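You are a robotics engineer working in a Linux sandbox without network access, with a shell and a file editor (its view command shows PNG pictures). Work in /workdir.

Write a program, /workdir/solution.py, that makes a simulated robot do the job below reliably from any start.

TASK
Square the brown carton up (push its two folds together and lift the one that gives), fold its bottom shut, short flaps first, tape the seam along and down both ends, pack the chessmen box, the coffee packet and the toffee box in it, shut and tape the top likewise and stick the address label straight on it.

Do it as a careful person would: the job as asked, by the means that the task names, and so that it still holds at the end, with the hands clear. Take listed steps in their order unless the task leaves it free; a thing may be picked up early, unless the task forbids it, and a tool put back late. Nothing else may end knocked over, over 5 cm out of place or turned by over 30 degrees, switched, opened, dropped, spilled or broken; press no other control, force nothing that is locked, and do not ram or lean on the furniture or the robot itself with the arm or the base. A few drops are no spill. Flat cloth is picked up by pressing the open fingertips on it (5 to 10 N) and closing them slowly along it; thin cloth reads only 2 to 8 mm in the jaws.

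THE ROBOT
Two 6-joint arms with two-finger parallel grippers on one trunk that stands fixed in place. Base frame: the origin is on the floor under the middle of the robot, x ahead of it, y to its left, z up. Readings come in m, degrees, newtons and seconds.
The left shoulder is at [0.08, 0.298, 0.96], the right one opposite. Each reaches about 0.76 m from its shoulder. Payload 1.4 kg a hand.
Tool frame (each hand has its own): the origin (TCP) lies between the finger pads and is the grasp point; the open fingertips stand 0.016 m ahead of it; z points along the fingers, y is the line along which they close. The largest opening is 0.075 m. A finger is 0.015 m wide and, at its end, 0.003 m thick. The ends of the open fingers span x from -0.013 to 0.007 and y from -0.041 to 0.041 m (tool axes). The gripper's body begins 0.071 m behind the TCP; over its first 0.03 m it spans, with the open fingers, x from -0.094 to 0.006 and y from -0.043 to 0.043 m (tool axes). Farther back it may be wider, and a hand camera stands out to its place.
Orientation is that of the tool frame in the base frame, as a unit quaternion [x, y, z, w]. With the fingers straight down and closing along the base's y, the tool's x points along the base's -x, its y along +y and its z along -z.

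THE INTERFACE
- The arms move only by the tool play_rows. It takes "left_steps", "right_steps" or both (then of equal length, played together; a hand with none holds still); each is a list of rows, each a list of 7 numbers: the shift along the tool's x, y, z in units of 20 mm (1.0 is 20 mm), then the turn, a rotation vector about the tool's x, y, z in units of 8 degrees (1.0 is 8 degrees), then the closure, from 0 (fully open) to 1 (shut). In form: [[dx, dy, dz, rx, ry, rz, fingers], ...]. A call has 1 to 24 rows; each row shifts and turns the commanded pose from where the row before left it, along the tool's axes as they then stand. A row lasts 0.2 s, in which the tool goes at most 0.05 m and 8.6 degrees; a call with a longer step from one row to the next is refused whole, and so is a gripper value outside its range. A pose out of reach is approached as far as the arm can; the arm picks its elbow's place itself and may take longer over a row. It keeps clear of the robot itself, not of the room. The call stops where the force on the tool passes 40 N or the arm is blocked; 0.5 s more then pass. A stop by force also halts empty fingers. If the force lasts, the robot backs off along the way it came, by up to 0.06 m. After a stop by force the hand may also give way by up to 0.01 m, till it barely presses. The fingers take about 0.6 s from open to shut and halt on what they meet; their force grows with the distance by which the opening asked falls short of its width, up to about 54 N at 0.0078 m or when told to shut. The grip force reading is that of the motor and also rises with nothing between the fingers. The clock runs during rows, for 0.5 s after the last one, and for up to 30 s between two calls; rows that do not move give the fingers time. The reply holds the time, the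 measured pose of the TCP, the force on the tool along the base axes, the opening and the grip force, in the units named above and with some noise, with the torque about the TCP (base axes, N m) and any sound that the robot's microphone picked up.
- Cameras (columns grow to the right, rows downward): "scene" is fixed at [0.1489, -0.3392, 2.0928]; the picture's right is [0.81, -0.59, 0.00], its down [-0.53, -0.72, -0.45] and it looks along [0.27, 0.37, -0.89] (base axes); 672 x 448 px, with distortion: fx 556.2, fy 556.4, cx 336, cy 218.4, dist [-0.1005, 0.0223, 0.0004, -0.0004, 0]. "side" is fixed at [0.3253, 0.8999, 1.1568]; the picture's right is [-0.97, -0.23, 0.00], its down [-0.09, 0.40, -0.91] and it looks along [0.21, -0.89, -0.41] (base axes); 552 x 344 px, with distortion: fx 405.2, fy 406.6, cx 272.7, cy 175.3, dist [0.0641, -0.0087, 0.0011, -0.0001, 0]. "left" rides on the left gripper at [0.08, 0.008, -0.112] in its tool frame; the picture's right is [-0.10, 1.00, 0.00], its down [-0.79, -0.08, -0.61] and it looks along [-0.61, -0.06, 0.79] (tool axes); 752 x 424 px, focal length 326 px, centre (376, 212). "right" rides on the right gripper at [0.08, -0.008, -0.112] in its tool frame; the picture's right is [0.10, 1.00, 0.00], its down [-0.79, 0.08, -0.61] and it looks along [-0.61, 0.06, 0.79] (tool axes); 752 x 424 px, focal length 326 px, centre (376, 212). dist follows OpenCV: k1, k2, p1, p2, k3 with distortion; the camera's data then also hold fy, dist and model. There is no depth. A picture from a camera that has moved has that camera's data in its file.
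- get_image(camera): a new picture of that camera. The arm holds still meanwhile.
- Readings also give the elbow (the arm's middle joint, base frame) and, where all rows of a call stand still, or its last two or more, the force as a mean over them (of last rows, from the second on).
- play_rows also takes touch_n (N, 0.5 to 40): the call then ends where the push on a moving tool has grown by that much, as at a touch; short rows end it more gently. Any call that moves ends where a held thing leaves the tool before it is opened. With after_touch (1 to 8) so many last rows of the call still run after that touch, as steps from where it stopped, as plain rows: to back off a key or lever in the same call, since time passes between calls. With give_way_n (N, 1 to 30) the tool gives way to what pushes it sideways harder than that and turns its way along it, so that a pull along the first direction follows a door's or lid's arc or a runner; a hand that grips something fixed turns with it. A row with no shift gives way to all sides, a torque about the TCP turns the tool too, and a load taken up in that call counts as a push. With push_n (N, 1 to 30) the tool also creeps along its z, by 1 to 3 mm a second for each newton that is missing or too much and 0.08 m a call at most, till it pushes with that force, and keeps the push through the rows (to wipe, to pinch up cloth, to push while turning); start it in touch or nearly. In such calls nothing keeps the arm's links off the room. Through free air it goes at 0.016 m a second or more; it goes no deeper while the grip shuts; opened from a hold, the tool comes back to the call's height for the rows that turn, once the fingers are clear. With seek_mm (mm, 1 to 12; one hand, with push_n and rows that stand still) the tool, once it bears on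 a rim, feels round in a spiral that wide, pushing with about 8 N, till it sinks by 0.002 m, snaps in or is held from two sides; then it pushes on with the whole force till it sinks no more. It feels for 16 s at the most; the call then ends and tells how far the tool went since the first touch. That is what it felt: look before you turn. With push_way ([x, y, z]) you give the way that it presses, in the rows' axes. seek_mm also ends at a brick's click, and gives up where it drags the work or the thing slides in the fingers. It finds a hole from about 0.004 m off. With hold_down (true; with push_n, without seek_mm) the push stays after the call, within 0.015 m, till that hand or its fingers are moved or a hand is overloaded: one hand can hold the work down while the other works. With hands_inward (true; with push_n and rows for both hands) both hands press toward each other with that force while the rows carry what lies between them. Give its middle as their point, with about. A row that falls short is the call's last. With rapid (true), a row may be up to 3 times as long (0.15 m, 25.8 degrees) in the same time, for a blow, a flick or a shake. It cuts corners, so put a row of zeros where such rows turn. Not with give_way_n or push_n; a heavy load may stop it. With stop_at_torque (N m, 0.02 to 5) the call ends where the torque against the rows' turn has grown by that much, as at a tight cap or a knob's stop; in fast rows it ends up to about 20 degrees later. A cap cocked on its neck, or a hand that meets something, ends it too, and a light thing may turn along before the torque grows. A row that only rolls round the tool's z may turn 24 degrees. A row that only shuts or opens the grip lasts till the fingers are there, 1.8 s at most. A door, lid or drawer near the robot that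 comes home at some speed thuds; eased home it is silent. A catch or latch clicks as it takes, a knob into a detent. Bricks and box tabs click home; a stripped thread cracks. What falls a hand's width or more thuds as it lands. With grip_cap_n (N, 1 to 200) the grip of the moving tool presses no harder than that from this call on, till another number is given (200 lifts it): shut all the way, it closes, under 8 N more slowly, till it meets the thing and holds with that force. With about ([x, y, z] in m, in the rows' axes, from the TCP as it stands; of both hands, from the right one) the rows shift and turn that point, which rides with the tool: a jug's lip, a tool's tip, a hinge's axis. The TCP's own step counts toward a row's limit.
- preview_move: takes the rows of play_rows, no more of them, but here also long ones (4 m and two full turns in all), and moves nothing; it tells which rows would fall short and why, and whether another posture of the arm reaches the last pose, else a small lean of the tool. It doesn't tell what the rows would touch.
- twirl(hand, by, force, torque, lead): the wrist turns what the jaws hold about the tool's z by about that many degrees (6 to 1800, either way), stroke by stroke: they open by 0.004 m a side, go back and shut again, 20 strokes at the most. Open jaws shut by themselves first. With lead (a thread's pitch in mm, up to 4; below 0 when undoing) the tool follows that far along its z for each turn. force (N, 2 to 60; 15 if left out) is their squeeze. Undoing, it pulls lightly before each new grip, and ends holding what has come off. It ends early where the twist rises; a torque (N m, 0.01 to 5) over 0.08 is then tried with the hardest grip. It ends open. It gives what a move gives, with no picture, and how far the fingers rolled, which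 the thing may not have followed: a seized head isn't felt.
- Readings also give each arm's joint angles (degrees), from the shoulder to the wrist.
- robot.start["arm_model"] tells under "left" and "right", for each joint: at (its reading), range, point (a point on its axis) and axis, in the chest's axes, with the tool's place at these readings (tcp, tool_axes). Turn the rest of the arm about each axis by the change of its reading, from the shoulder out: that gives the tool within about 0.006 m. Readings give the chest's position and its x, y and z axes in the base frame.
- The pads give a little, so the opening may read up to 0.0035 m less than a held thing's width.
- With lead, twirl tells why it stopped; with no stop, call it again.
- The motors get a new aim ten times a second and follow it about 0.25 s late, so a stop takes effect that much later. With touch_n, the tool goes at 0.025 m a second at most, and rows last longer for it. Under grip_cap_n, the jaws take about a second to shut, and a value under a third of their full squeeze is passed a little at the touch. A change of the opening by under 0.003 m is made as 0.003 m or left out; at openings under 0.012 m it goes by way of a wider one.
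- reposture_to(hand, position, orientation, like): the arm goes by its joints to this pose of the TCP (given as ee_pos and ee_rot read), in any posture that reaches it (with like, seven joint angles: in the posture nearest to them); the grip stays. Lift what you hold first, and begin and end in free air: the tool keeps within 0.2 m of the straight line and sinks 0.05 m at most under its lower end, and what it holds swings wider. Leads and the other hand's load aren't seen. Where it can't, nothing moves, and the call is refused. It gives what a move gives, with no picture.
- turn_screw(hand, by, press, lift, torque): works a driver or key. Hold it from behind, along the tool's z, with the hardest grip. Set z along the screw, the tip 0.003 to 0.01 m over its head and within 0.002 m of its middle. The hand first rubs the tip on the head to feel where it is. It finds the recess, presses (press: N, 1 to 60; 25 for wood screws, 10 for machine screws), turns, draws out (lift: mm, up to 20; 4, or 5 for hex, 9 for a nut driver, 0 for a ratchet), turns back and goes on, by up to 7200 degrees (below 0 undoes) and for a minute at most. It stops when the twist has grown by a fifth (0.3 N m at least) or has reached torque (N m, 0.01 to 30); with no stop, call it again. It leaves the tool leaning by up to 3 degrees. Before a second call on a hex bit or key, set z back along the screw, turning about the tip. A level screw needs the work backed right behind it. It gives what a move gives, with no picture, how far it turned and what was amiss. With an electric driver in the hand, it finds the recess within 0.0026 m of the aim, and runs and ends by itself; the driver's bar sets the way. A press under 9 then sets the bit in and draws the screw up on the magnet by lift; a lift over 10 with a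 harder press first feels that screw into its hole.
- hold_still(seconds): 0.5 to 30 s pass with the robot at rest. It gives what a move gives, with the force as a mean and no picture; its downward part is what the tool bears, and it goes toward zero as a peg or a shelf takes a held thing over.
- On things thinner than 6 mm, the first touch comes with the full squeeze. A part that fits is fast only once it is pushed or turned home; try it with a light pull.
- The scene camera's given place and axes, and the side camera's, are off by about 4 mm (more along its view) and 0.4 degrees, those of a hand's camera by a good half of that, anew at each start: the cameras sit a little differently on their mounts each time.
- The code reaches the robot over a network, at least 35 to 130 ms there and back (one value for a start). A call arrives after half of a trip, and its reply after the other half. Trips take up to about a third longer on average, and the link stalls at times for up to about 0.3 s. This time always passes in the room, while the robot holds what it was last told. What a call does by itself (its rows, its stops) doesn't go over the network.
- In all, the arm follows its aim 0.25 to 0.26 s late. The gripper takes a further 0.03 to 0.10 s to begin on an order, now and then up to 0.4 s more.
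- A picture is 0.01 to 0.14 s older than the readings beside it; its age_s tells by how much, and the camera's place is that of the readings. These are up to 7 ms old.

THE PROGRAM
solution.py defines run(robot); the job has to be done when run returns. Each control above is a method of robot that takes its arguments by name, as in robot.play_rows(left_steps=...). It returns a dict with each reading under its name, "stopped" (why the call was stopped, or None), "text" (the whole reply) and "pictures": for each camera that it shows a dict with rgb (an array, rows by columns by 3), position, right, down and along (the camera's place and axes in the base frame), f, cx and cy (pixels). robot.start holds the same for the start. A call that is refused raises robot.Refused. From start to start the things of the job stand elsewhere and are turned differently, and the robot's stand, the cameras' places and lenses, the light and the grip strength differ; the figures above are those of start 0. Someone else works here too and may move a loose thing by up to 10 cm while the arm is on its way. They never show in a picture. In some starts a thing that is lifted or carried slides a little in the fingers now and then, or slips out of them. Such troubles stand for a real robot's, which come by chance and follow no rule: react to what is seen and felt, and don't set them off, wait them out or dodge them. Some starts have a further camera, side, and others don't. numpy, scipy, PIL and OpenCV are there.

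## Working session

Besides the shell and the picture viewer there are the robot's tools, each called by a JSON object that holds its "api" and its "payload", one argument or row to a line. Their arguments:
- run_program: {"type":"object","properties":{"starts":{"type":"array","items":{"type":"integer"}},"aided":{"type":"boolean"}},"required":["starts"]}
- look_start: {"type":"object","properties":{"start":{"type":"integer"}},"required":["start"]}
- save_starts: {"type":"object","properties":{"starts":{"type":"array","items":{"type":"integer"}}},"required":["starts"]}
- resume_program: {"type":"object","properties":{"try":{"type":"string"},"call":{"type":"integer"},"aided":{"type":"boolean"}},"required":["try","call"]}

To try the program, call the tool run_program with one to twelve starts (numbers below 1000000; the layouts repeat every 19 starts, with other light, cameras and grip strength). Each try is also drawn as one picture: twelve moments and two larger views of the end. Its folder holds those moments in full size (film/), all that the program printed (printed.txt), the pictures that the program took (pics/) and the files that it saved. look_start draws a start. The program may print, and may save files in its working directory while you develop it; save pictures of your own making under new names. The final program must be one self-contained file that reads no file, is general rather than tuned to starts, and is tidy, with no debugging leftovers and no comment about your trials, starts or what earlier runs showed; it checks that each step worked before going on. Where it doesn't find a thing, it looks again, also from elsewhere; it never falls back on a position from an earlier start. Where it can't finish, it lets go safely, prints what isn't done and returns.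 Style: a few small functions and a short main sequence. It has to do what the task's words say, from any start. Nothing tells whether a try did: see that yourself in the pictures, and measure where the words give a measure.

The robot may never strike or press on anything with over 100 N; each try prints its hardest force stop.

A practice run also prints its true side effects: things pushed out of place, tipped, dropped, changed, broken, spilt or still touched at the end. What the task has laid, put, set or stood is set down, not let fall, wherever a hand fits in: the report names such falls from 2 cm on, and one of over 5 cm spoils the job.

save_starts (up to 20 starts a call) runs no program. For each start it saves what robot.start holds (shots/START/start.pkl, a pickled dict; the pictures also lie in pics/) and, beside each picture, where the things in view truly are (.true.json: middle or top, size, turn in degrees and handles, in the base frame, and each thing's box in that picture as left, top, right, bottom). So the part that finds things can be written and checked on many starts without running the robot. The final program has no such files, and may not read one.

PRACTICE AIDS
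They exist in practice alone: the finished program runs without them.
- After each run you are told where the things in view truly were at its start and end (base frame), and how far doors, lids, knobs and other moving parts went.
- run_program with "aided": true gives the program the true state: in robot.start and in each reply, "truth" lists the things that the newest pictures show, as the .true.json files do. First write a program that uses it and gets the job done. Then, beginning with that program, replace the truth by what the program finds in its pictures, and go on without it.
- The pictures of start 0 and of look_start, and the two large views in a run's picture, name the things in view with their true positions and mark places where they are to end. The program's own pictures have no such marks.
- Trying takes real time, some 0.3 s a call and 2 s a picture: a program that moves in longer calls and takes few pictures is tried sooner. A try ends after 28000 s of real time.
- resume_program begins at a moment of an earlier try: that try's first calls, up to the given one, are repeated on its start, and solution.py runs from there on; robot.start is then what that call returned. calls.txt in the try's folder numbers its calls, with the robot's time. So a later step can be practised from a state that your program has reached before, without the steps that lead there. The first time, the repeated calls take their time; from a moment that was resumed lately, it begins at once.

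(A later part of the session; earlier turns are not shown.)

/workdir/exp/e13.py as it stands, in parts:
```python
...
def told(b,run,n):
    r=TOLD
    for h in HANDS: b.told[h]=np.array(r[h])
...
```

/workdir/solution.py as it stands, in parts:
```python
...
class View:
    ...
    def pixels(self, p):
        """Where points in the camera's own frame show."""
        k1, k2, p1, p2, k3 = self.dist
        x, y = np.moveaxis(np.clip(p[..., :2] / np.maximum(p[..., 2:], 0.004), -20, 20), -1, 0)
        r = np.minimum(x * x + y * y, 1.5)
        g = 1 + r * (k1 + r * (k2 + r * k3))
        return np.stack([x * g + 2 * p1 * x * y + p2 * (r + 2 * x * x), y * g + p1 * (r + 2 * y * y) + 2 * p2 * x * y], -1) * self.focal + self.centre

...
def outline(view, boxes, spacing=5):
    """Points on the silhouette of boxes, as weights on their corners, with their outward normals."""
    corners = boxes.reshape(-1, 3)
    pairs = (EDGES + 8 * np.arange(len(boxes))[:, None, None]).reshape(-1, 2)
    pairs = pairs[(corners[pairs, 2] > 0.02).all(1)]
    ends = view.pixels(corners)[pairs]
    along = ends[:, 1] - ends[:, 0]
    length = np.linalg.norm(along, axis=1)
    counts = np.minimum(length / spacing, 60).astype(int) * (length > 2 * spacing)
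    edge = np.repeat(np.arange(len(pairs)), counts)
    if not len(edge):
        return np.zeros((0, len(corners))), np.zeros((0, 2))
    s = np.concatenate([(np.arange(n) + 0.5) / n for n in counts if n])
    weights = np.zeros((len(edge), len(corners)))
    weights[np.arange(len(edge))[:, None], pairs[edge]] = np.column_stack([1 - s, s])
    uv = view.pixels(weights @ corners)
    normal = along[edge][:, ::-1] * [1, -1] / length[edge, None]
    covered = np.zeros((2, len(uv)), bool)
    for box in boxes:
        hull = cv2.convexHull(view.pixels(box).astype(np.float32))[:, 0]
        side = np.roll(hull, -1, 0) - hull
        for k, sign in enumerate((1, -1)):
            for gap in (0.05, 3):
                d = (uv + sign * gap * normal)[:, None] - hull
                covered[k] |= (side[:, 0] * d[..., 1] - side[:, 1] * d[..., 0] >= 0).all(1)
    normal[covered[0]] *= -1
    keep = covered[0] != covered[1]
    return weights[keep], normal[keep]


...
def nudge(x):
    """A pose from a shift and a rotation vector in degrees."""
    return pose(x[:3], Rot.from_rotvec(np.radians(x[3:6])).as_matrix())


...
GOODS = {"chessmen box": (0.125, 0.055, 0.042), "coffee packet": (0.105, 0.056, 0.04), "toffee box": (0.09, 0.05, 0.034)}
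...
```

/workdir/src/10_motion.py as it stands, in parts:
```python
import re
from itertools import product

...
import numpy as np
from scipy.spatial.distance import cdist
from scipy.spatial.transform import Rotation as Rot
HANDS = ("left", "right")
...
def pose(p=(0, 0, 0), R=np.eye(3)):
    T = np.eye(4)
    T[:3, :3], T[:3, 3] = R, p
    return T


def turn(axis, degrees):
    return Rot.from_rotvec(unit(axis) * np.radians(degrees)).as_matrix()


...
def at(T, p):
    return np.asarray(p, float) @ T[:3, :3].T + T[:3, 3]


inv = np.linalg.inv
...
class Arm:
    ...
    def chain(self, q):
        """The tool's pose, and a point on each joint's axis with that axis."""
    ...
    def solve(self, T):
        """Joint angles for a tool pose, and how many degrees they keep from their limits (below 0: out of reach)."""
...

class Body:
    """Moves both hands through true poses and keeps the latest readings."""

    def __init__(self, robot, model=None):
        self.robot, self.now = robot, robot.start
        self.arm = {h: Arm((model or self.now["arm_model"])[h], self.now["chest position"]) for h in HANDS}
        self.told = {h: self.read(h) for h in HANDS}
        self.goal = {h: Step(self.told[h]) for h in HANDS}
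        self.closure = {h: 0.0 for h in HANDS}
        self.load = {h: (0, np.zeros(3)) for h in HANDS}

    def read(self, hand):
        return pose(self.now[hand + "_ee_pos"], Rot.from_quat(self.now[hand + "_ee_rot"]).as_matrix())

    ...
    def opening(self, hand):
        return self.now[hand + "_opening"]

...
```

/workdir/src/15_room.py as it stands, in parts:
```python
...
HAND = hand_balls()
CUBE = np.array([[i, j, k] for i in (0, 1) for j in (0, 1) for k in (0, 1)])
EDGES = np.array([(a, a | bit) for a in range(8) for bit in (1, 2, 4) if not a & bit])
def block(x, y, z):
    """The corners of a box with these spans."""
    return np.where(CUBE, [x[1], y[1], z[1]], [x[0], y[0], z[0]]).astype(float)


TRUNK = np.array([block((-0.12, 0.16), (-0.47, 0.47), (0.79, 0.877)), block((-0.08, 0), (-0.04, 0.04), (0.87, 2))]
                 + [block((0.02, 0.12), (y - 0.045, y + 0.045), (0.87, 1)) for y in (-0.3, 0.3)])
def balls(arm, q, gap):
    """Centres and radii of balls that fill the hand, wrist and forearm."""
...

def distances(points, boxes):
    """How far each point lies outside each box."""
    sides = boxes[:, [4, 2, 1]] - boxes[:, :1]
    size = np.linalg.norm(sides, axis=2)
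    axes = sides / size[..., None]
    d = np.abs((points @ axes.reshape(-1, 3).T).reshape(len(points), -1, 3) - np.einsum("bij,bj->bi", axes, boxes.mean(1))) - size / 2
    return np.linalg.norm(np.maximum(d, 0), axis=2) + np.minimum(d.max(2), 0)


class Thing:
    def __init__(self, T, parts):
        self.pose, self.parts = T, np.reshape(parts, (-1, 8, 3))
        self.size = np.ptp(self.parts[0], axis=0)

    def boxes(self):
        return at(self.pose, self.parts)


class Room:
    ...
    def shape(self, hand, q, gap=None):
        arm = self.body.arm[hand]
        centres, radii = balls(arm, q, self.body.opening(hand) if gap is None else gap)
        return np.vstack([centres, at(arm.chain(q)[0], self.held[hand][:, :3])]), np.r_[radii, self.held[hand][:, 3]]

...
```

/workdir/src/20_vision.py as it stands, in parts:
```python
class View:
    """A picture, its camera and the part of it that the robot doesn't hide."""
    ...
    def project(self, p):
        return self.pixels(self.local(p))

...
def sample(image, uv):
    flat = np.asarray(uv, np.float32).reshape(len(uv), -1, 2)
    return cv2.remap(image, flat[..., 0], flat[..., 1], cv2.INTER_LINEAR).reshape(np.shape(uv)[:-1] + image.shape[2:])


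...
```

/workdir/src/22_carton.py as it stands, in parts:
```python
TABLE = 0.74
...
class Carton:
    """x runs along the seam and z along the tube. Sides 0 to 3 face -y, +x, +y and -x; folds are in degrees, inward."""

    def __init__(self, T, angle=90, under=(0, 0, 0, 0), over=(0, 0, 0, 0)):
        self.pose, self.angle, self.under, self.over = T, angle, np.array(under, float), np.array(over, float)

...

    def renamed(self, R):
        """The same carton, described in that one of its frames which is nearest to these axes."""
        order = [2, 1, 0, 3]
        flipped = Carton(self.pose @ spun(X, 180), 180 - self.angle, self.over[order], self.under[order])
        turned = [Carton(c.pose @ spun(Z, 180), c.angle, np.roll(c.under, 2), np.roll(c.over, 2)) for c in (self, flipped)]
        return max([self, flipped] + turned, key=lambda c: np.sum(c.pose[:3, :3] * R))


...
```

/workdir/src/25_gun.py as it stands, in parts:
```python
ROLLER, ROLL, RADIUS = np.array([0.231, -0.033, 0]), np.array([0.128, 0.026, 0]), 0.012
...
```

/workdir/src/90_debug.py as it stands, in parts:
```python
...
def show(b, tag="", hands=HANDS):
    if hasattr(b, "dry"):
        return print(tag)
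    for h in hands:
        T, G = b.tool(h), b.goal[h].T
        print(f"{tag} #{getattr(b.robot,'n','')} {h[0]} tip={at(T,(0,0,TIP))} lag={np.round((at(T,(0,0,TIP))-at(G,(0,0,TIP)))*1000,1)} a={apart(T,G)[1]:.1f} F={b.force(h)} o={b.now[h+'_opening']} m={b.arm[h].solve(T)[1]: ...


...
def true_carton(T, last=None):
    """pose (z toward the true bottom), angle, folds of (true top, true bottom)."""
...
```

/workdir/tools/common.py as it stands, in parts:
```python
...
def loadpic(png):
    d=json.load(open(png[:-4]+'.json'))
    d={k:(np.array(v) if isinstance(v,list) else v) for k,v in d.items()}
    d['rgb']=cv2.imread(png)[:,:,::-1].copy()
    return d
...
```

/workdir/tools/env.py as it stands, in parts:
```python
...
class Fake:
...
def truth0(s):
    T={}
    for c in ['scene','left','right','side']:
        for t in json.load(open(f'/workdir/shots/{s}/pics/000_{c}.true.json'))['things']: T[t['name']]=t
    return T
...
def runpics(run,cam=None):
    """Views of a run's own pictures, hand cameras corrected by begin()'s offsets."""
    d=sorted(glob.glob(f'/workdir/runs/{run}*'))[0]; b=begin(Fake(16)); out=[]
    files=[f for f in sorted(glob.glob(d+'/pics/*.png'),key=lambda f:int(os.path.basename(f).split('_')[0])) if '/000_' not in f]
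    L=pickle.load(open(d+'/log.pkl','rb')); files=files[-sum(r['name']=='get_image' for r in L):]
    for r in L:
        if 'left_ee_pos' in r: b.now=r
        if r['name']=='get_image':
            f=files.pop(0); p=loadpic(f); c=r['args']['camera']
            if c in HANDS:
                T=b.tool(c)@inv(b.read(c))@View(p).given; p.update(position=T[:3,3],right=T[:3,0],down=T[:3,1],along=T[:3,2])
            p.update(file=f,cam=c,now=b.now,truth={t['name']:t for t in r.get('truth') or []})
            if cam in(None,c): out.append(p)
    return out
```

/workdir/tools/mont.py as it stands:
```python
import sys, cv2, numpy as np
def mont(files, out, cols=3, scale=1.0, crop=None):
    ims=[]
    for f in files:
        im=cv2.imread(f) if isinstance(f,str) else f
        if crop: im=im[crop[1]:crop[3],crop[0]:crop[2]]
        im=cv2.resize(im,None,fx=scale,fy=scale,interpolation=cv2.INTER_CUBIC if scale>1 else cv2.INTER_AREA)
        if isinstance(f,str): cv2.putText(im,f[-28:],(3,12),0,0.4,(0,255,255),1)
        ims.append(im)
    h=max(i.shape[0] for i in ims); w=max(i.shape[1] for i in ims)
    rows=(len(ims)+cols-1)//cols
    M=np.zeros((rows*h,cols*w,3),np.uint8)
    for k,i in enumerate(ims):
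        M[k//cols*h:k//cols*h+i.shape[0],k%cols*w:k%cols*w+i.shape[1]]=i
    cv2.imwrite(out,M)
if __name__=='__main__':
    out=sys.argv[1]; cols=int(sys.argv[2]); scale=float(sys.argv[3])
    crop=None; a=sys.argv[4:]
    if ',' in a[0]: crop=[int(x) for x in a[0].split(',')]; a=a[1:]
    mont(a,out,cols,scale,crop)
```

View /workdir/v/a.png

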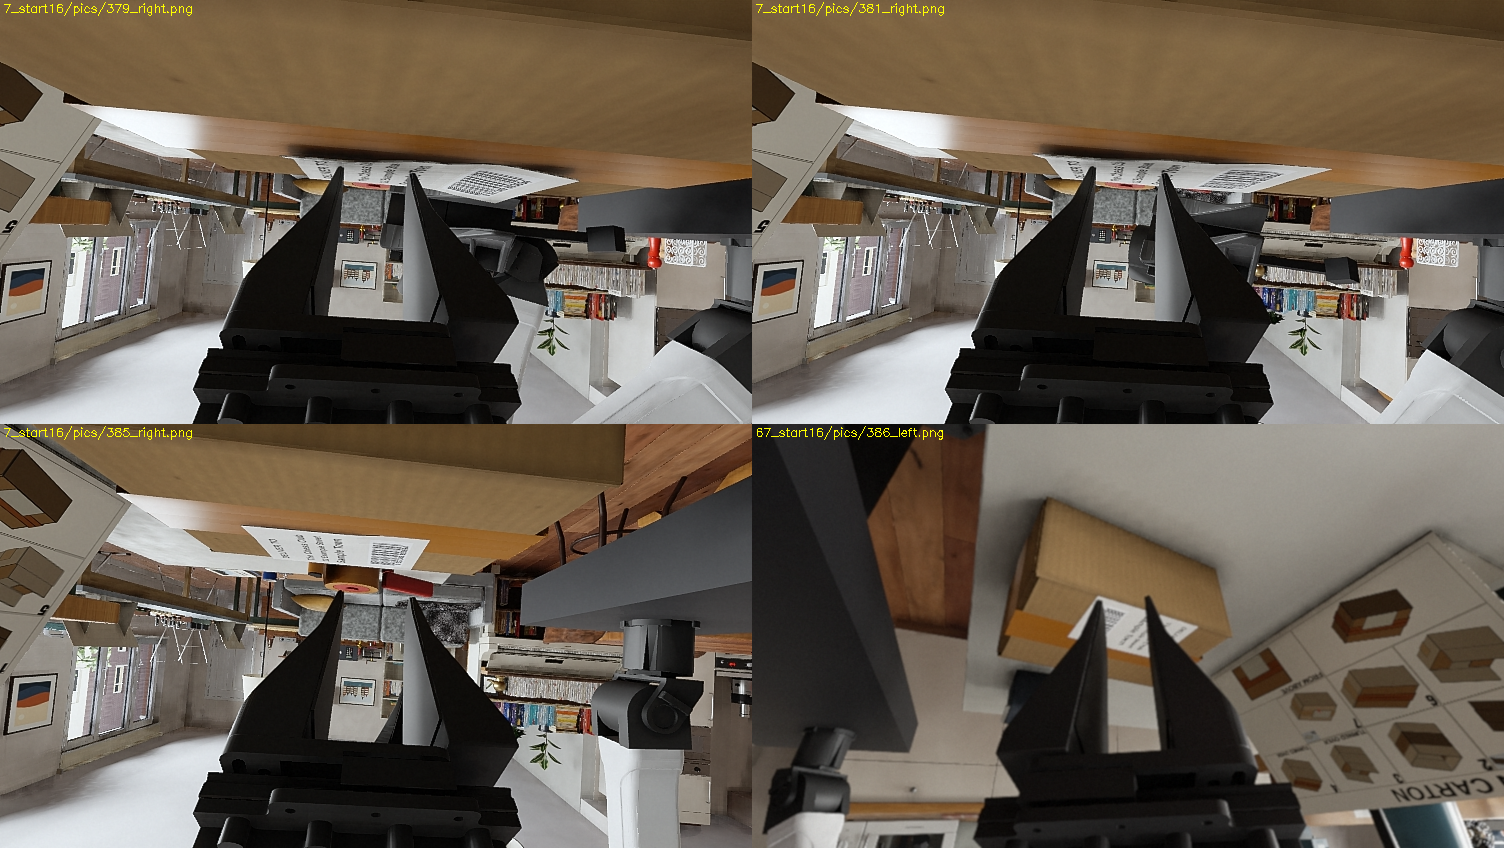

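View /workdir/runs/067_start16/film.png

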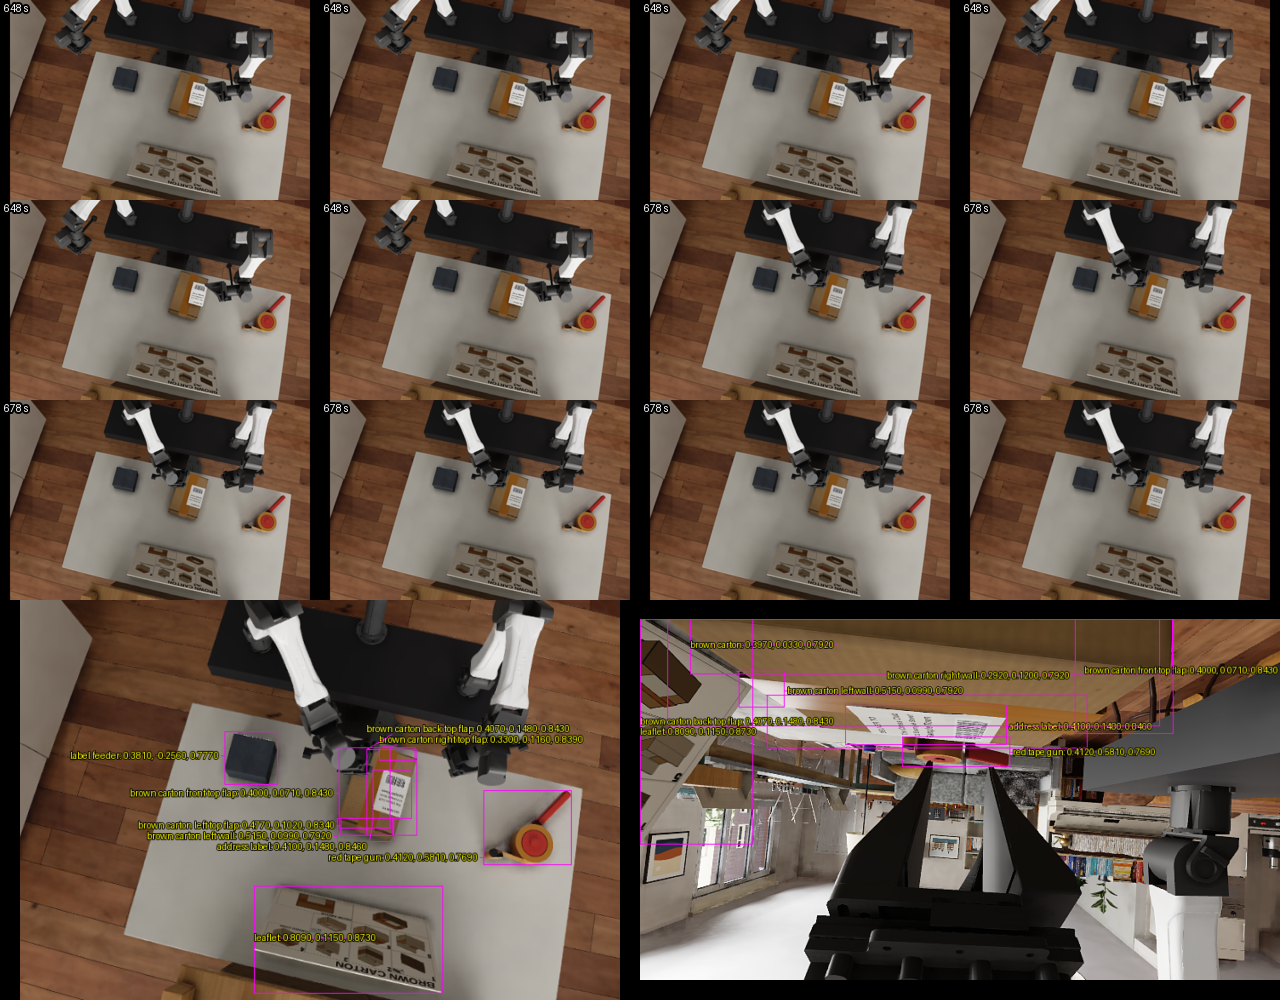

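View /workdir/v/layouts.png

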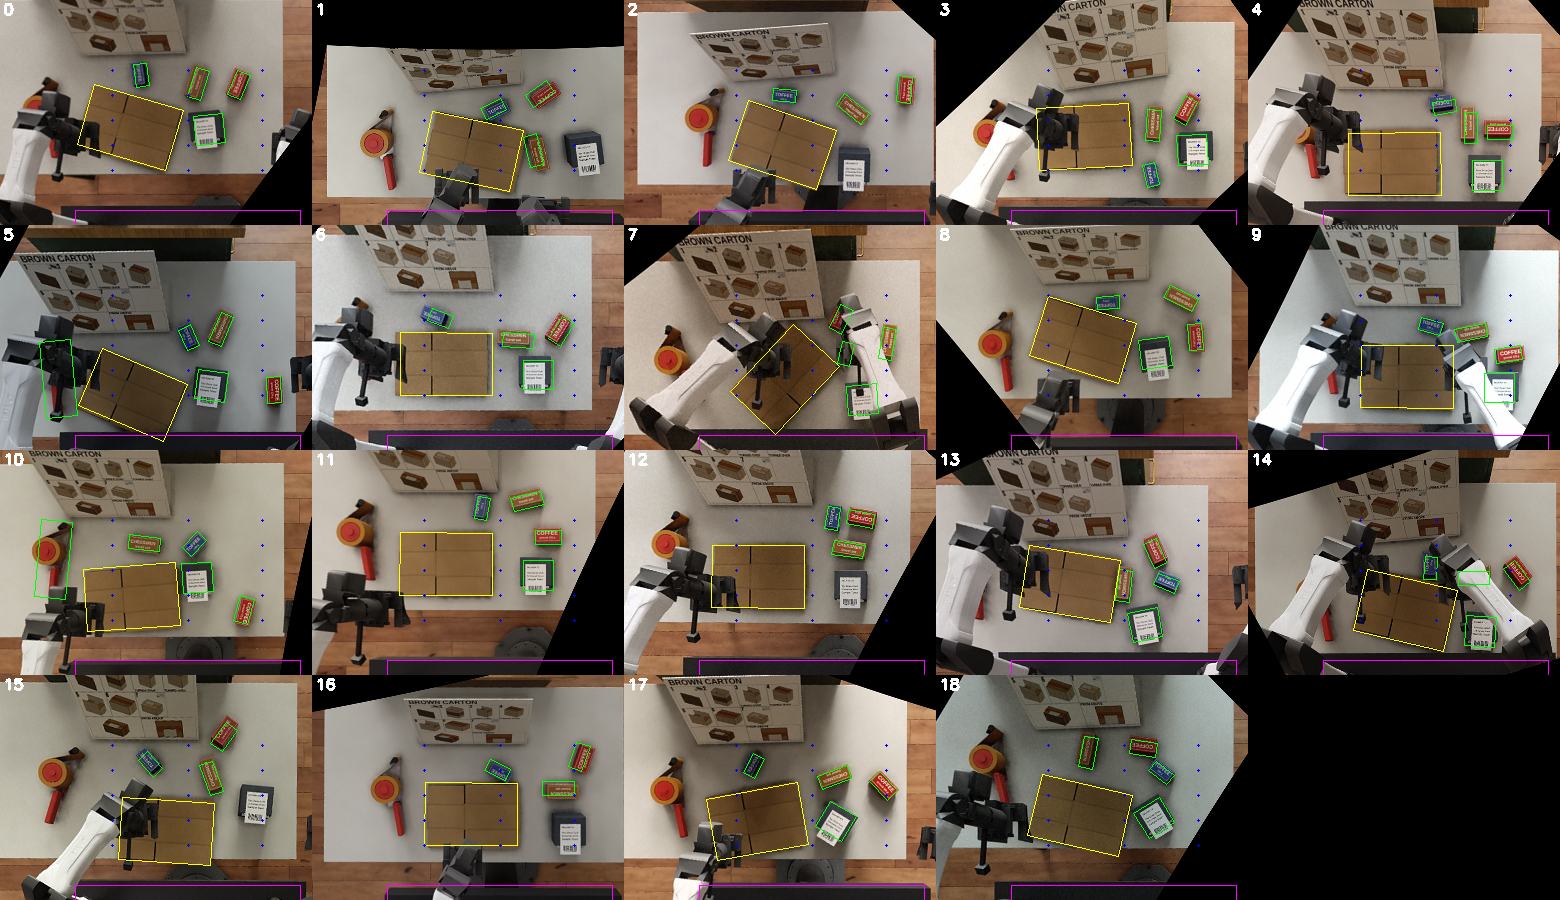

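```bash
cd /workdir; cat tools/cal2.py; cat tools/common.py; ls tools exp
```

```text
exec(open('/workdir/tools/env.py').read())
from scipy.optimize import least_squares
np.set_printoptions(precision=2)
res=pickle.load(open('v/cal.pkl','rb'))
for (s,h),L in res.items():
    b=Body(Fake(s%19)); A=b.arm[h]
    t=truth0(s%19)['brown carton']; C=pose(t['centre'],turn(Z,t['yaw']))
    P=at(C,[[x,y,0] for x in (-.11,.075,.26) for y in (-.12,0,.12)])
    K=pose([0.08,0,-0.112],aim([-0.61,0,0.79],Y))
    print(s,h,'model vs read',np.std([vec(inv(A.chain(q)[0])@T) for q,T,*_ in L],0))
    def grav(q):
        T,p,a=A.chain(q); cm=[(p[1]+p[2])/2,(p[2]+p[3])/2,p[4],at(T,(-0.044,0,-0.1))]; m=[1.4,1.0,0.8,0.7]
        return np.array([sum(np.cross(c-p[j],-9.8*mm*Z)@a[j] for c,mm in list(zip(cm,m))[j-1:]) for j in (1,2,3,4)])
    G=[grav(l[0]) for l in L]
    def f(x,mode):
        out=[]
        for (q,T,true,met,sd),g in zip(L,G):
            dq=x[:6].copy()
            if mode>=1: dq[1:5]+=x[12:16]*g
            M=A.chain(q+dq)[0]@inv(A.chain(q)[0])@T@K@nudge(x[6:12]*[.001,.001,.001,1,1,1])
            a=at(inv(M),P); c=at(inv(true@K),P); ok=(abs(c[:,0]/c[:,2])<1.1)&(abs(c[:,1]/c[:,2])<.65)
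            out.append(((a[:,:2]/a[:,2:]-c[:,:2]/c[:,2:])*326)[ok].ravel())
        return np.r_[np.concatenate(out),x/np.r_[[3]*6,[5]*3,[.5]*3,[.5]*4]]
    for mode in (0,1):
        r=least_squares(f,np.zeros(16),args=(mode,)); print('  ',mode,r.x[:6],r.x[6:12],r.x[12:],'rms px',np.round(np.sqrt(np.mean(r.fun[:-16]**2)),2))
print(np.mean(G,0),np.std(G,0))
import json,pickle,numpy as np,cv2,glob,os
def loadpic(png):
    d=json.load(open(png[:-4]+'.json'))
    d={k:(np.array(v) if isinstance(v,list) else v) for k,v in d.items()}
    d['rgb']=cv2.imread(png)[:,:,::-1].copy()
    return d
def project(pic,P):
    P=np.asarray(P,float); d=P-pic['position']
    z=d@pic['along']; x=d@pic['right']/z; y=d@pic['down']/z
    if 'dist' in pic and pic['dist'] is not None:
        k1,k2,p1,p2,k3=pic['dist']; r=x*x+y*y; g=1+k1*r+k2*r*r+k3*r**3
        x,y=x*g+2*p1*x*y+p2*(r+2*x*x), y*g+p1*(r+2*y*y)+2*p2*x*y
    uv=np.stack([pic['cx']+pic['f']*x, pic['cy']+pic.get('fy',pic['f'])*y],-1)
    uv[z<=0.01]=-1e4
    return uv
def plane(pic,o,u,v,w,h,res):
    j,i=np.meshgrid(np.arange(w),np.arange(h))
    P=np.asarray(o)+j[...,None]*res*np.asarray(u)+i[...,None]*res*np.asarray(v)
    uv=project(pic,P).astype(np.float32)
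    return cv2.remap(pic['rgb'],uv[...,0],uv[...,1],cv2.INTER_CUBIC)
def top(pic,z=0.745,res=0.003,x=(0.1,1.0),y=(-0.6,0.8)):
    return plane(pic,[x[1],y[1],z],[0,-1,0],[-1,0,0],int((y[1]-y[0])/res),int((x[1]-x[0])/res),res)
exp:
close.py
e1.py
e10.py
e11.py
e12.py
e13.py
e14.py
e15.py
e16.py
e17.py
e18.py
e19.py
e2.py
e20.py
e21.py
e22.py
e23.py
e24.py
e25.py
e26.py
e3.py
e4.py
e5.py
e6.py
e7.py
e8.py
e9.py
gun.py
lb.py
old_handle.py
sq.py
st.py
tp.py
tp2.py

tools:
bodyfit.py
cal1.py
cal2.py
common.py
dry.py
dry.sh
env.py
last.sh
lg.py
mk.sh
mont.py
p1.py
pics.sh
side.py
v.py
```

```bash
cd /workdir && cat > tools/col.py <<'E'
exec(open('/workdir/tools/env.py').read())
import collections
S=collections.defaultdict(list)
for s in range(19):
    T=truth0(s)
    for c in ('scene','side','left','right'):
        f=f'/workdir/shots/{s}/pics/000_{c}.png'
        if not os.path.exists(f): continue
        v=View(loadpic(f)); seen={t['name'] for t in json.load(open(f[:-4]+'.true.json'))['things']}
        def put(name,P,sat=True):
            uv=v.project(P); ok=(uv>3).all(1)&(uv<np.array(v.rgb.shape[1::-1])-3).all(1)
            if ok.sum()<5: return
            px=sample(v.rgb,uv[ok]); 
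            if sat: px=px[np.ptp(px,axis=1)>0.25*px.max(1)+3]
            if len(px)>0.5*len(P): S[name].append(np.r_[np.median(px,0),s,['scene','side','left','right'].index(c)])
        g=np.array(list(product(np.linspace(-.45,.45,7),np.linspace(-.4,.4,5),[.5])))
        for n in list(GOODS)+['label feeder','address label','brown carton back wall']:
            if n in seen:
                t=T[n]; put(n,at(pose(t['centre'],turn(Z,t['yaw'])),g*t['size']),n in GOODS or 'brown' in n)
        if 'red tape gun' in seen:
            t=T['red tape gun']; G=pose(t['centre'],turn(Z,t['yaw']))@pose((-0.093,-0.017,0))
            put('handle',at(G,g*[.1,.01,.03])); a=np.linspace(0,6.28,20)
            put('roll',at(G,ROLL+np.c_[.045*np.cos(a),.045*np.sin(a),a*0+.024])); put('hub',at(G,ROLL+np.c_[.025*np.cos(a),.025*np.sin(a),a*0+.026]))
        if c=='scene': put('floor',np.array([[.5,-1.3,0]])+g*[.4,.4,0]); put('floor',np.array([[.5,1.6,0]])+g*[.4,.4,0]); put('table',np.array([[.5,-.42,.74]])+g*[.2,.03,0],False)
np.set_printoptions(precision=2)
for n,L in S.items():
    L=np.array(L); r,g,b=L[:,:3].T; q=(0,5,50,95,100)
    print(f'{n[:14]:14}',len(L),'max',np.percentile(L[:,:3].max(1),q).round(),'sat',np.percentile((r-b)/(np.maximum(r,b)+12),q),'hue',np.percentile((g-b)/np.maximum(r-b,1),q))
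print(cv2.__version__, T['leaflet'] if 'leaflet' in T else '', T['label feeder'], open('/workdir/shots/3/pics/000_left.json').read())
for s in range(19):
    t=truth0(s).get('leaflet'); p=loadpic(f'/workdir/shots/{s}/pics/000_scene.png'); print(s,t and (t['centre'],t['yaw'],t['size']),p['position'],p['f'],p['rgb'].shape,list(Fake(s).start['pictures']))
E
python3 tools/col.py; nproc
```

```text
2Traceback (most recent call last):
  File "/workdir/tools/col.py", line 19, in <module>
    t=T[n]; put(n,at(pose(t['centre'],turn(Z,t['yaw'])),g*t['size']),n in GOODS or 'brown' in n)
                                             ~^^^^^^^
KeyError: 'yaw'
```

```bash
cd /workdir && sed -i "s/'brown carton back wall'\]/'brown carton']/" tools/col.py && python3 tools/col.py
```

```text
chessmen box   51 max [ 37.  72. 115. 153. 192.] sat [0.3  0.31 0.41 0.56 0.61] hue [0.28 0.36 0.45 0.52 0.59]
coffee packet  43 max [ 63.  99. 143. 178. 186.] sat [0.31 0.33 0.51 0.67 0.69] hue [0.01 0.03 0.08 0.16 0.18]
toffee box     35 max [ 27.  44.  93. 139. 148.] sat [-0.61 -0.55 -0.4  -0.29 -0.26] hue [-57.58 -48.99 -33.59 -20.04 -13.18]
label feeder   48 max [ 29.  61. 133. 196. 239.] sat [-0.18 -0.14 -0.04  0.02  0.37] hue [-15.24 -10.62  -3.94   0.42   1.85]
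address label  63 max [ 46.  74. 172. 222. 249.] sat [-0.18 -0.12 -0.04 -0.01  0.03] hue [-16.23 -13.04  -5.15  -1.62  -0.35]
brown carton   56 max [ 62.  75. 107. 131. 144.] sat [0.37 0.4  0.44 0.53 0.55] hue [0.51 0.52 0.55 0.58 0.58]
floor          5 max [ 83.  90. 131. 152. 153.] sat [0.49 0.49 0.5  0.51 0.51] hue [0.23 0.25 0.35 0.39 0.4 ]
table          16 max [104. 114. 157. 200. 228.] sat [-0.01 -0.01  0.    0.46  0.51] hue [-0.62 -0.58  0.06  0.46  0.61]
handle         4 max [ 50.  62. 137. 153. 154.] sat [0.53 0.55 0.66 0.71 0.71] hue [-0.03 -0.03  0.04  0.06  0.06]
roll           3 max [131. 132. 139. 151. 153.] sat [0.52 0.54 0.64 0.69 0.7 ] hue [0.45 0.46 0.55 0.56 0.56]
hub            4 max [124. 126. 142. 154. 155.] sat [0.51 0.53 0.67 0.72 0.72] hue [0.02 0.02 0.03 0.13 0.15]
4.12.0  {'name': 'label feeder', 'centre': [0.409, -0.121, 0.777], 'size': [0.12, 0.118, 0.075], 'yaw': -58.0, 'tilt': 0, 'foot_top_z': [0.74, 0.815], 'box': [281, 124, 343, 175]} {"position": [0.2766, 0.178, 1.0691], "right": [0.0977, 0.9953, 0.001], "down": [0.7904, -0.0782, 0.6075], "along": [0.6047, -0.0586, -0.7944], "f": 326.3, "cx": 376.0, "cy": 212.0, "age_s": 0.025}
0 None [ 0.15 -0.34  2.09] 556.2 (448, 672, 3) ['scene', 'right', 'left', 'side']
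1 None [0.64 0.   1.73] 465.6 (448, 672, 3) ['scene', 'right', 'left', 'side']
2 None [ 0.69 -0.13  1.78] 364.8 (448, 672, 3) ['scene', 'right', 'left', 'side']
3 None [ 0.23 -0.12  1.79] 514.2 (448, 672, 3) ['scene', 'right', 'left', 'side']
4 None [ 0.12 -0.18  1.81] 481.8 (448, 672, 3) ['scene', 'right', 'left', 'side']
5 None [ 0.18 -0.12  1.83] 400.9 (448, 672, 3) ['scene', 'right', 'left', 'side']
6 None [ 0.18 -0.15  1.8 ] 379.1 (448, 672, 3) ['scene', 'right', 'left', 'side']
7 ([0.694, 0.161, 0.873], -87.0, [0.42, 0.193, 0.265]) [ 0.16 -0.19  1.76] 371.9 (448, 672, 3) ['scene', 'right', 'left', 'side']
8 None [ 0.69 -0.08  1.82] 481.6 (448, 672, 3) ['scene', 'right', 'left', 'side']
9 None [ 0.24 -0.14  1.78] 466.4 (448, 672, 3) ['scene', 'right', 'left', 'side']
10 None [ 0.45 -0.12  1.88] 440.8 (448, 672, 3) ['scene', 'right', 'left', 'side']
11 None [ 0.34 -0.29  1.79] 516.6 (448, 672, 3) ['scene', 'right', 'left', 'side']
12 None [ 0.27 -0.28  1.8 ] 512.5 (448, 672, 3) ['scene', 'right', 'left', 'side']
13 None [ 0.09 -0.14  1.8 ] 421.0 (448, 672, 3) ['scene', 'right', 'left', 'side']
14 None [ 0.17 -0.07  1.77] 540.9 (448, 672, 3) ['scene', 'right', 'left', 'side']
15 None [ 0.24 -0.1   1.84] 415.2 (448, 672, 3) ['scene', 'right', 'left', 'side']
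16 None [0.75 0.02 2.13] 556.2 (448, 672, 3) ['scene', 'right', 'left', 'side']
17 None [0.48 0.   1.86] 403.6 (448, 672, 3) ['scene', 'right', 'left', 'side']
18 None [ 0.22 -0.23  1.77] 523.8 (448, 672, 3) ['scene', 'right', 'left', 'side']
```

```bash
cd /workdir && mkdir -p old && cp -r src old/src_067 && cat > src/20_vision.py <<'E'


def ramp(value, low, high):
    return np.clip((value - low) / (high - low), 0, 1)


def nudge(x):
    """A pose from a shift and a rotation vector in degrees."""
    return pose(x[:3], Rot.from_rotvec(np.radians(x[3:6])).as_matrix())


def sample(image, uv):
    flat = np.asarray(uv, np.float32).reshape(len(uv), -1, 2)
    return cv2.remap(image, flat[..., 0], flat[..., 1], cv2.INTER_LINEAR, borderValue=np.nan).reshape(np.shape(uv)[:-1])


class View:
    """A picture, its camera and the part of it that the robot hides."""

    def __init__(self, body, camera):
        picture = body.picture(camera)
        self.body, self.camera, self.given = body, camera, camera_pose(picture)
        self.focal = np.array([picture["f"], picture.get("fy", picture["f"])])
        self.centre = np.array([picture["cx"], picture["cy"]]) - 0.5
        self.dist = picture.get("dist", np.zeros(5))
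        self.read = {h: body.arm[h].solve(self.given @ inv(body.lens[h]) if h == camera else body.read(h))[0] for h in HANDS}
        self.gaps = {h: body.opening(h) for h in HANDS}
        rgb = cv2.GaussianBlur(picture["rgb"].astype(np.float32), (0, 0), 0.7)
        self.size = rgb.shape[:2]
        self.place()
        table = self.cover([block((0.2, 0.8), (-0.5, 0.7), (TABLE, TABLE))]) & ~self.hidden
        grey = (np.ptp(rgb, axis=2) < 0.2 * rgb.max(2)) & (rgb.max(2) > 60)
        grey = rgb[grey & table if (grey & table).sum() > 2000 else grey]
        self.rgb = rgb / (np.median(grey / grey.mean(1, keepdims=True), axis=0) * np.median(grey) if len(grey) else np.float32(150))

    def eye(self):
        T = self.given
        if self.camera in HANDS:
            arm = self.body.arm[self.camera]
            T = arm.chain(self.read[self.camera] + arm.offset)[0] @ self.body.lens[self.camera]
        return T @ nudge(self.body.mount[self.camera])

    def place(self):
        self.pose = self.eye()
        self.hidden = self.cover([*TRUNK] + [s for h, arm in self.body.arm.items() for s in hulls(arm, self.read[h] + arm.offset, self.gaps[h])])

    def pixels(self, p):
        """Where points in the camera's own frame show."""
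        k1, k2, p1, p2, k3 = self.dist
        x, y = np.moveaxis(p[..., :2] / np.maximum(p[..., 2:], 0.004), -1, 0)
        r = np.minimum(x * x + y * y, 1.5)
        g = 1 + r * (k1 + r * (k2 + r * k3))
        return np.stack([x * g + 2 * p1 * x * y + p2 * (r + 2 * x * x), y * g + p1 * (r + 2 * y * y) + 2 * p2 * x * y], -1) * self.focal + self.centre

    def local(self, p):
        return at(inv(self.pose), p)

    def project(self, p):
        return self.pixels(self.local(p))

    def cover(self, shapes):
        """The mask of convex shapes, given by their corners."""
        mask = np.zeros(self.size, np.uint8)
        for p in map(self.local, shapes):
            front, behind = p[p[:, 2] > 0.03], p[p[:, 2] <= 0.03, None]
            if len(front):
                cuts = front + (behind - front) * (front[:, 2:] - 0.03) / (front - behind)[..., 2:]
                cv2.fillConvexPoly(mask, cv2.convexHull(self.pixels(np.vstack([front, *cuts])).round().astype(np.int32)), 1)
        return mask > 0

    def score(self, colour, cover=()):
        """How much each pixel has of a colour; NaN where it is hidden."""
        r, g, b = np.moveaxis(self.rgb, -1, 0)
        warmth, hue = (r - b) / (np.maximum(r, b) + 0.08), (g - b) / np.maximum(r - b, 0.01)
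        ramps = {"brown": [(warmth, 0.1, 0.45), (hue, 0.36, 0.5)], "wood": [(warmth, 0.1, 0.45), (hue, 0.15, 0.3)],
                 "red": [(warmth, 0.1, 0.5), (hue, 0.35, 0.2)], "warm": [(warmth, 0.1, 0.6)], "blue": [(warmth, -0.08, -0.4)],
                 "grey": [(abs(warmth), 0.35, 0.1), (g, 0.35, 0.55)], "white": [(b, 0.45, 1.1)]}[colour]
        return np.where(self.hidden | self.cover(cover), np.nan, np.prod([ramp(*args) for args in ramps], axis=0)).astype(np.float32)


def outline(view, boxes, spacing=4):
    """Points on the silhouette of boxes, as weights on their corners, with their outward normals."""
    corners = boxes.reshape(-1, 3)
    pairs = (EDGES + 8 * np.arange(len(boxes))[:, None, None]).reshape(-1, 2)
    along = np.diff(view.pixels(corners)[pairs], axis=1)[:, 0]
    length = np.linalg.norm(along, axis=1)
    counts = np.minimum(length / spacing, 24).astype(int) * (length > 2 * spacing) * (corners[pairs, 2] > 0.02).all(1)
    edge = np.repeat(np.arange(len(pairs)), counts)
    s = np.concatenate([(np.arange(n) + 0.5) / max(n, 1) for n in counts])
    weights = np.zeros((len(edge), len(corners)))
    weights[np.arange(len(edge))[:, None], pairs[edge]] = np.column_stack([1 - s, s])
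    uv = view.pixels(weights @ corners)
    normal = along[edge][:, ::-1] * [1, -1] / length[edge, None]
    covered = np.zeros((2, len(uv)), bool)
    for box in boxes:
        hull = cv2.convexHull(view.pixels(box).astype(np.float32))[:, 0]
        side = np.roll(hull, -1, 0) - hull
        for gap in (0.05, 3, -0.05, -3):
            d = (uv + gap * normal)[:, None] - hull
            covered[int(gap < 0)] |= (side[:, 0] * d[..., 1] - side[:, 1] * d[..., 0] >= 0).all(1)
    normal[covered[0]] *= -1
    keep = covered[0] != covered[1]
    return weights[keep], normal[keep]


def match(view, score, boxes, reach):
    """Pairs outline points with the nearest clear fall of the score; also tells how many of them are in view."""
    weights, normal = outline(view, boxes)
    p = weights @ boxes.reshape(-1, 3)
    scale = view.focal[0] / p[:, 2]
    reach = np.clip(reach * scale, 2.5, 60)
    steps = np.arange(-4.5 - int(reach.max(initial=3)), 5 + int(reach.max(initial=3)), 0.5)
    line = view.pixels(p)[:, None] + steps[:, None] * normal[:, None]
    values = sample(score, line) if len(p) else line[..., 0]
    near = values[:, 5:-11] + values[:, 7:-9] - values[:, 9:-7] - values[:, 11:-5]
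    wide = values[:, 2:-14] - values[:, 14:-2]
    merit = np.nan_to_num((near + wide) * (wide > 0.25))
    far = np.abs(steps[8:-8]) / reach[:, None]
    merit *= (merit >= maximum_filter1d(merit, 7)) * (far < 1) * (1 - 0.6 * far)
    found = merit.max(1) > 0
    target = line[np.arange(len(p)), merit.argmax(1) + 8]
    return [a[found] for a in (weights, normal, target, reach)], np.isfinite(wide[:, wide.shape[1] // 2]).sum()


def fit(views, scores, model, spread, reaches):
    """Adjust x from zero until model(x), boxes in each camera's frame, lies on the pictured outlines.

    Returns x, the share of the outline that is met, and what is left of x's spread."""
    x = np.zeros(len(spread))
    for reach in reaches:
        seen, shown = zip(*(match(view, score, boxes, reach) for view, score, boxes in zip(views, scores, model(x))))

        def misses(x):
            return np.concatenate([((v.pixels(w @ b.reshape(-1, 3)) - t) * n).sum(1) / r for v, b, (w, n, t, r) in zip(views, model(x), seen)])

        r, step = misses(x), 0 * x
        J = np.column_stack([(misses(x + 0.01 * d) - r) / 0.01 for d in np.diag(spread)])
        for scale in (1, 0.5, 0.3, 0.2, 0.2, 0.2):
            w = 3 / (1 + ((r + J @ step) / scale) ** 2) ** 1.5
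            H = J.T * w @ J + np.eye(len(x))
            step = -np.linalg.solve(H, J.T @ (w * r) + x / spread)
        x += step * spread
    return x, (np.abs(misses(x)) < 0.5).sum() / max(sum(shown), 15), np.sqrt(np.diag(inv(H))) * spread


CELL = 0.005


def cells(x, y, z):
    return np.stack(np.broadcast_arrays(*np.mgrid[x[0]:x[1] + CELL / 2:CELL, y[0]:y[1] + CELL / 2:CELL], z), -1)


def fuse(views, scores, points):
    """The mean score of points over the views that show them; NaN where none does."""
    layers = np.array([sample(score, view.project(points)) for view, score in zip(views, scores)])
    count = np.isfinite(layers).sum(0)
    return np.nansum(layers, 0) / np.where(count, count, np.nan)


def search(views, scores, thing, area, yaws):
    """The thing, shifted within an area and turned so that its colour fills it and doesn't surround it."""
    solid = thing.solid()
    low, high = solid[..., 2].min(), solid[..., 2].max()
    middle = thing.pose[:3, 3] * (1, 1, 0)
    half = CELL * (5 + int(np.linalg.norm((solid - middle)[..., :2], axis=-1).max() / CELL))
    merit = 0
    for z in np.linspace(high - 0.002, low + 0.002, 1 + int((high - low) / 0.07)):
        places = cells(*area, z)
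        layer = fuse(views, scores, places)
        local = cells((-half, half), (-half, half), z)
        sums = []
        for yaw in yaws:
            d = distances(middle + local.reshape(-1, 3) @ turn(Z, yaw), solid).min(1).reshape(local.shape[:2])
            inside, ring = d < 0.001, (d > 0.004) & (d < 0.018)
            sums.append(cv2.filter2D(np.nan_to_num(layer, nan=0.4), -1, inside / inside.sum() - ring / ring.sum(), borderType=cv2.BORDER_CONSTANT))
        merit = merit + np.array(sums)
    k, i, j = np.unravel_index(merit.argmax(), merit.shape)
    return thing.moved(pose(places[i, j] * (1, 1, 0), turn(Z, yaws[k])) @ pose(-middle) @ thing.pose)
E
python3 - <<'E'
p='/workdir/src/10_motion.py'; s=open(p).read()
s=s.replace("import re\nfrom itertools import product","from itertools import combinations, product").replace("from scipy.spatial.distance","from scipy.ndimage import maximum_filter1d\nfrom scipy.spatial.distance")
s=s.replace('''class Body:''','''def camera_pose(picture):
    return pose(picture["position"], Rot.from_matrix(np.column_stack([picture[k] for k in ("right", "down", "along")])).as_matrix())


class Body:''')
s=s.replace('''        self.load = {h: (0, np.zeros(3)) for h in HANDS}
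''','''        self.load = {h: (0, np.zeros(3)) for h in HANDS}
        self.lens = {h: inv(self.told[h]) @ camera_pose(self.now["pictures"][h]) for h in HANDS}
        self.mount = {camera: np.zeros(6) for camera in self.now["pictures"]}
''')
open(p,'w').write(s)
p='/workdir/src/15_room.py'; s=open(p).read()
s=s.replace('''def distances(''','''def hulls(arm, q, gap):
    """Convex shapes that hold the fingers, the hand and the links."""
    centres, radii = balls(arm, q, gap)
    T, points, _ = arm.chain(q)
    cubes = np.r_[centres, points[1:2]][:, None] + np.r_[radii + 0.005, 0.045][:, None, None] * (2 * CUBE - 1) @ T[:3, :3].T
    hand, links = cubes[:len(HAND)], cubes[len(HAND):]
    return [part.reshape(-1, 3) for part in (hand[HAND[:, 4] < 0], hand[HAND[:, 4] > 0], hand[:23], hand[23:28], np.r_[hand[22:23], links[:3]], links[2:-1], links[-2:])]


def distances(''')
s=s.replace('''    def __init__(self, T, parts):
        self.pose, self.parts = T, np.reshape(parts, (-1, 8, 3))
        self.size = np.ptp(self.parts[0], axis=0)

    def boxes(self):
        return at(self.pose, self.parts)
''','''    def __init__(self, T, parts, colour=None):
        self.pose, self.parts, self.colour = T, np.reshape(parts, (-1, 8, 3)), colour
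        self.size = np.ptp(self.parts[0], axis=0)

    def boxes(self):
        return at(self.pose, self.parts)

    solid = boxes

    def moved(self, T):
        return Thing(T, self.parts, self.colour)

    def varied(self, x):
        return self.moved(self.pose @ nudge(x))
''')
open(p,'w').write(s)
p='/workdir/src/22_carton.py'; s=open(p).read()
s=s.replace('''    def __init__(self, T, angle''','''    colour = "brown"

    def __init__(self, T, angle''')
s=s.replace('''    def renamed(''','''    def solid(self):
        corners = at(inv(self.pose), self.boxes().reshape(-1, 3))
        return at(self.pose, [block(*zip(corners.min(0), corners.max(0)))])

    def varied(self, x):
        return Carton(self.pose @ nudge(x), self.angle + x[6], self.under + x[7:11], self.over + x[11:15])

    def renamed(''')
open(p,'w').write(s)
E
python3 - <<'E'
exec(open('/workdir/tools/env.py').read())
for s in (16,3,7): 
    P,a,f=true_carton(truth0(s)); print(P,a, Carton(P,a).boxes()[...,2].min())
st=Fake(3).start; print(st.keys())
b=Body(Fake(3)); print(b.lens); print(Body(Fake(5)).lens)
E
cat runs/067_start16/calls.txt | head -3; ls runs/067_start16/pics | head -8
```

```text
[[-0.0004 -0.0008 -1.      0.425 ]
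 [-1.     -0.0004  0.0004  0.115 ]
 [-0.0004  1.     -0.0008  0.7463]
 [ 0.      0.      0.      1.    ]] 2.0 0.7400690956206911
[[ 0.0541 -0.0012 -0.9985  0.4349]
 [-0.9985 -0.0007 -0.0541  0.1588]
 [-0.0006  1.     -0.0012  0.7463]
 [ 0.      0.      0.      1.    ]] 2.0 0.7400306958238755
[[ 0.7288 -0.0015 -0.6848  0.3654]
 [-0.6848  0.0013 -0.7288  0.1097]
 [ 0.002   1.     -0.0001  0.7465]
 [ 0.      0.      0.      1.    ]] 2.0 0.7399965821156818
dict_keys(['stopped', 'text', 'time', 'left_ee_pos', 'left_ee_rot', 'left_ft_force', 'left_torque', 'left_opening', 'left_gripper_force', 'left_joint angles', 'left_elbow', 'right_ee_pos', 'right_ee_rot', 'right_ft_force', 'right_torque', 'right_opening', 'right_gripper_force', 'right_joint angles', 'right_elbow', 'chest position', 'chest axes', 'pictures', 'arm_model'])
{'left': array([[-0.0937, -0.7871, -0.6097,  0.0793],
       [ 0.9956, -0.0738, -0.0577,  0.0078],
       [ 0.0004, -0.6124,  0.7906, -0.1126],
       [ 0.    ,  0.    ,  0.    ,  1.    ]]), 'right': array([[ 0.1006, -0.7873, -0.6084,  0.0788],
       [ 0.9949,  0.0795,  0.0616, -0.0081],
       [-0.0002, -0.6115,  0.7913, -0.1123],
       [ 0.    ,  0.    ,  0.    ,  1.    ]])}
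{'left': array([[-0.0984, -0.7873, -0.6086,  0.0797],
       [ 0.9951, -0.0777, -0.0605,  0.008 ],
       [ 0.0003, -0.6116,  0.7912, -0.1125],
       [ 0.    ,  0.    ,  0.    ,  1.    ]]), 'right': array([[ 0.0973, -0.7868, -0.6094,  0.0797],
       [ 0.9953,  0.0764,  0.0603, -0.0081],
       [-0.0008, -0.6124,  0.7905, -0.1119],
       [ 0.    ,  0.    ,  0.    ,  1.    ]])}
1 0.1 s get_image
2 0.2 s get_image
3 3.2 s play_rows
364_side.json
364_side.png
369_right.json
369_right.png
371_right.json
371_right.png
373_right.json
373_right.png
```

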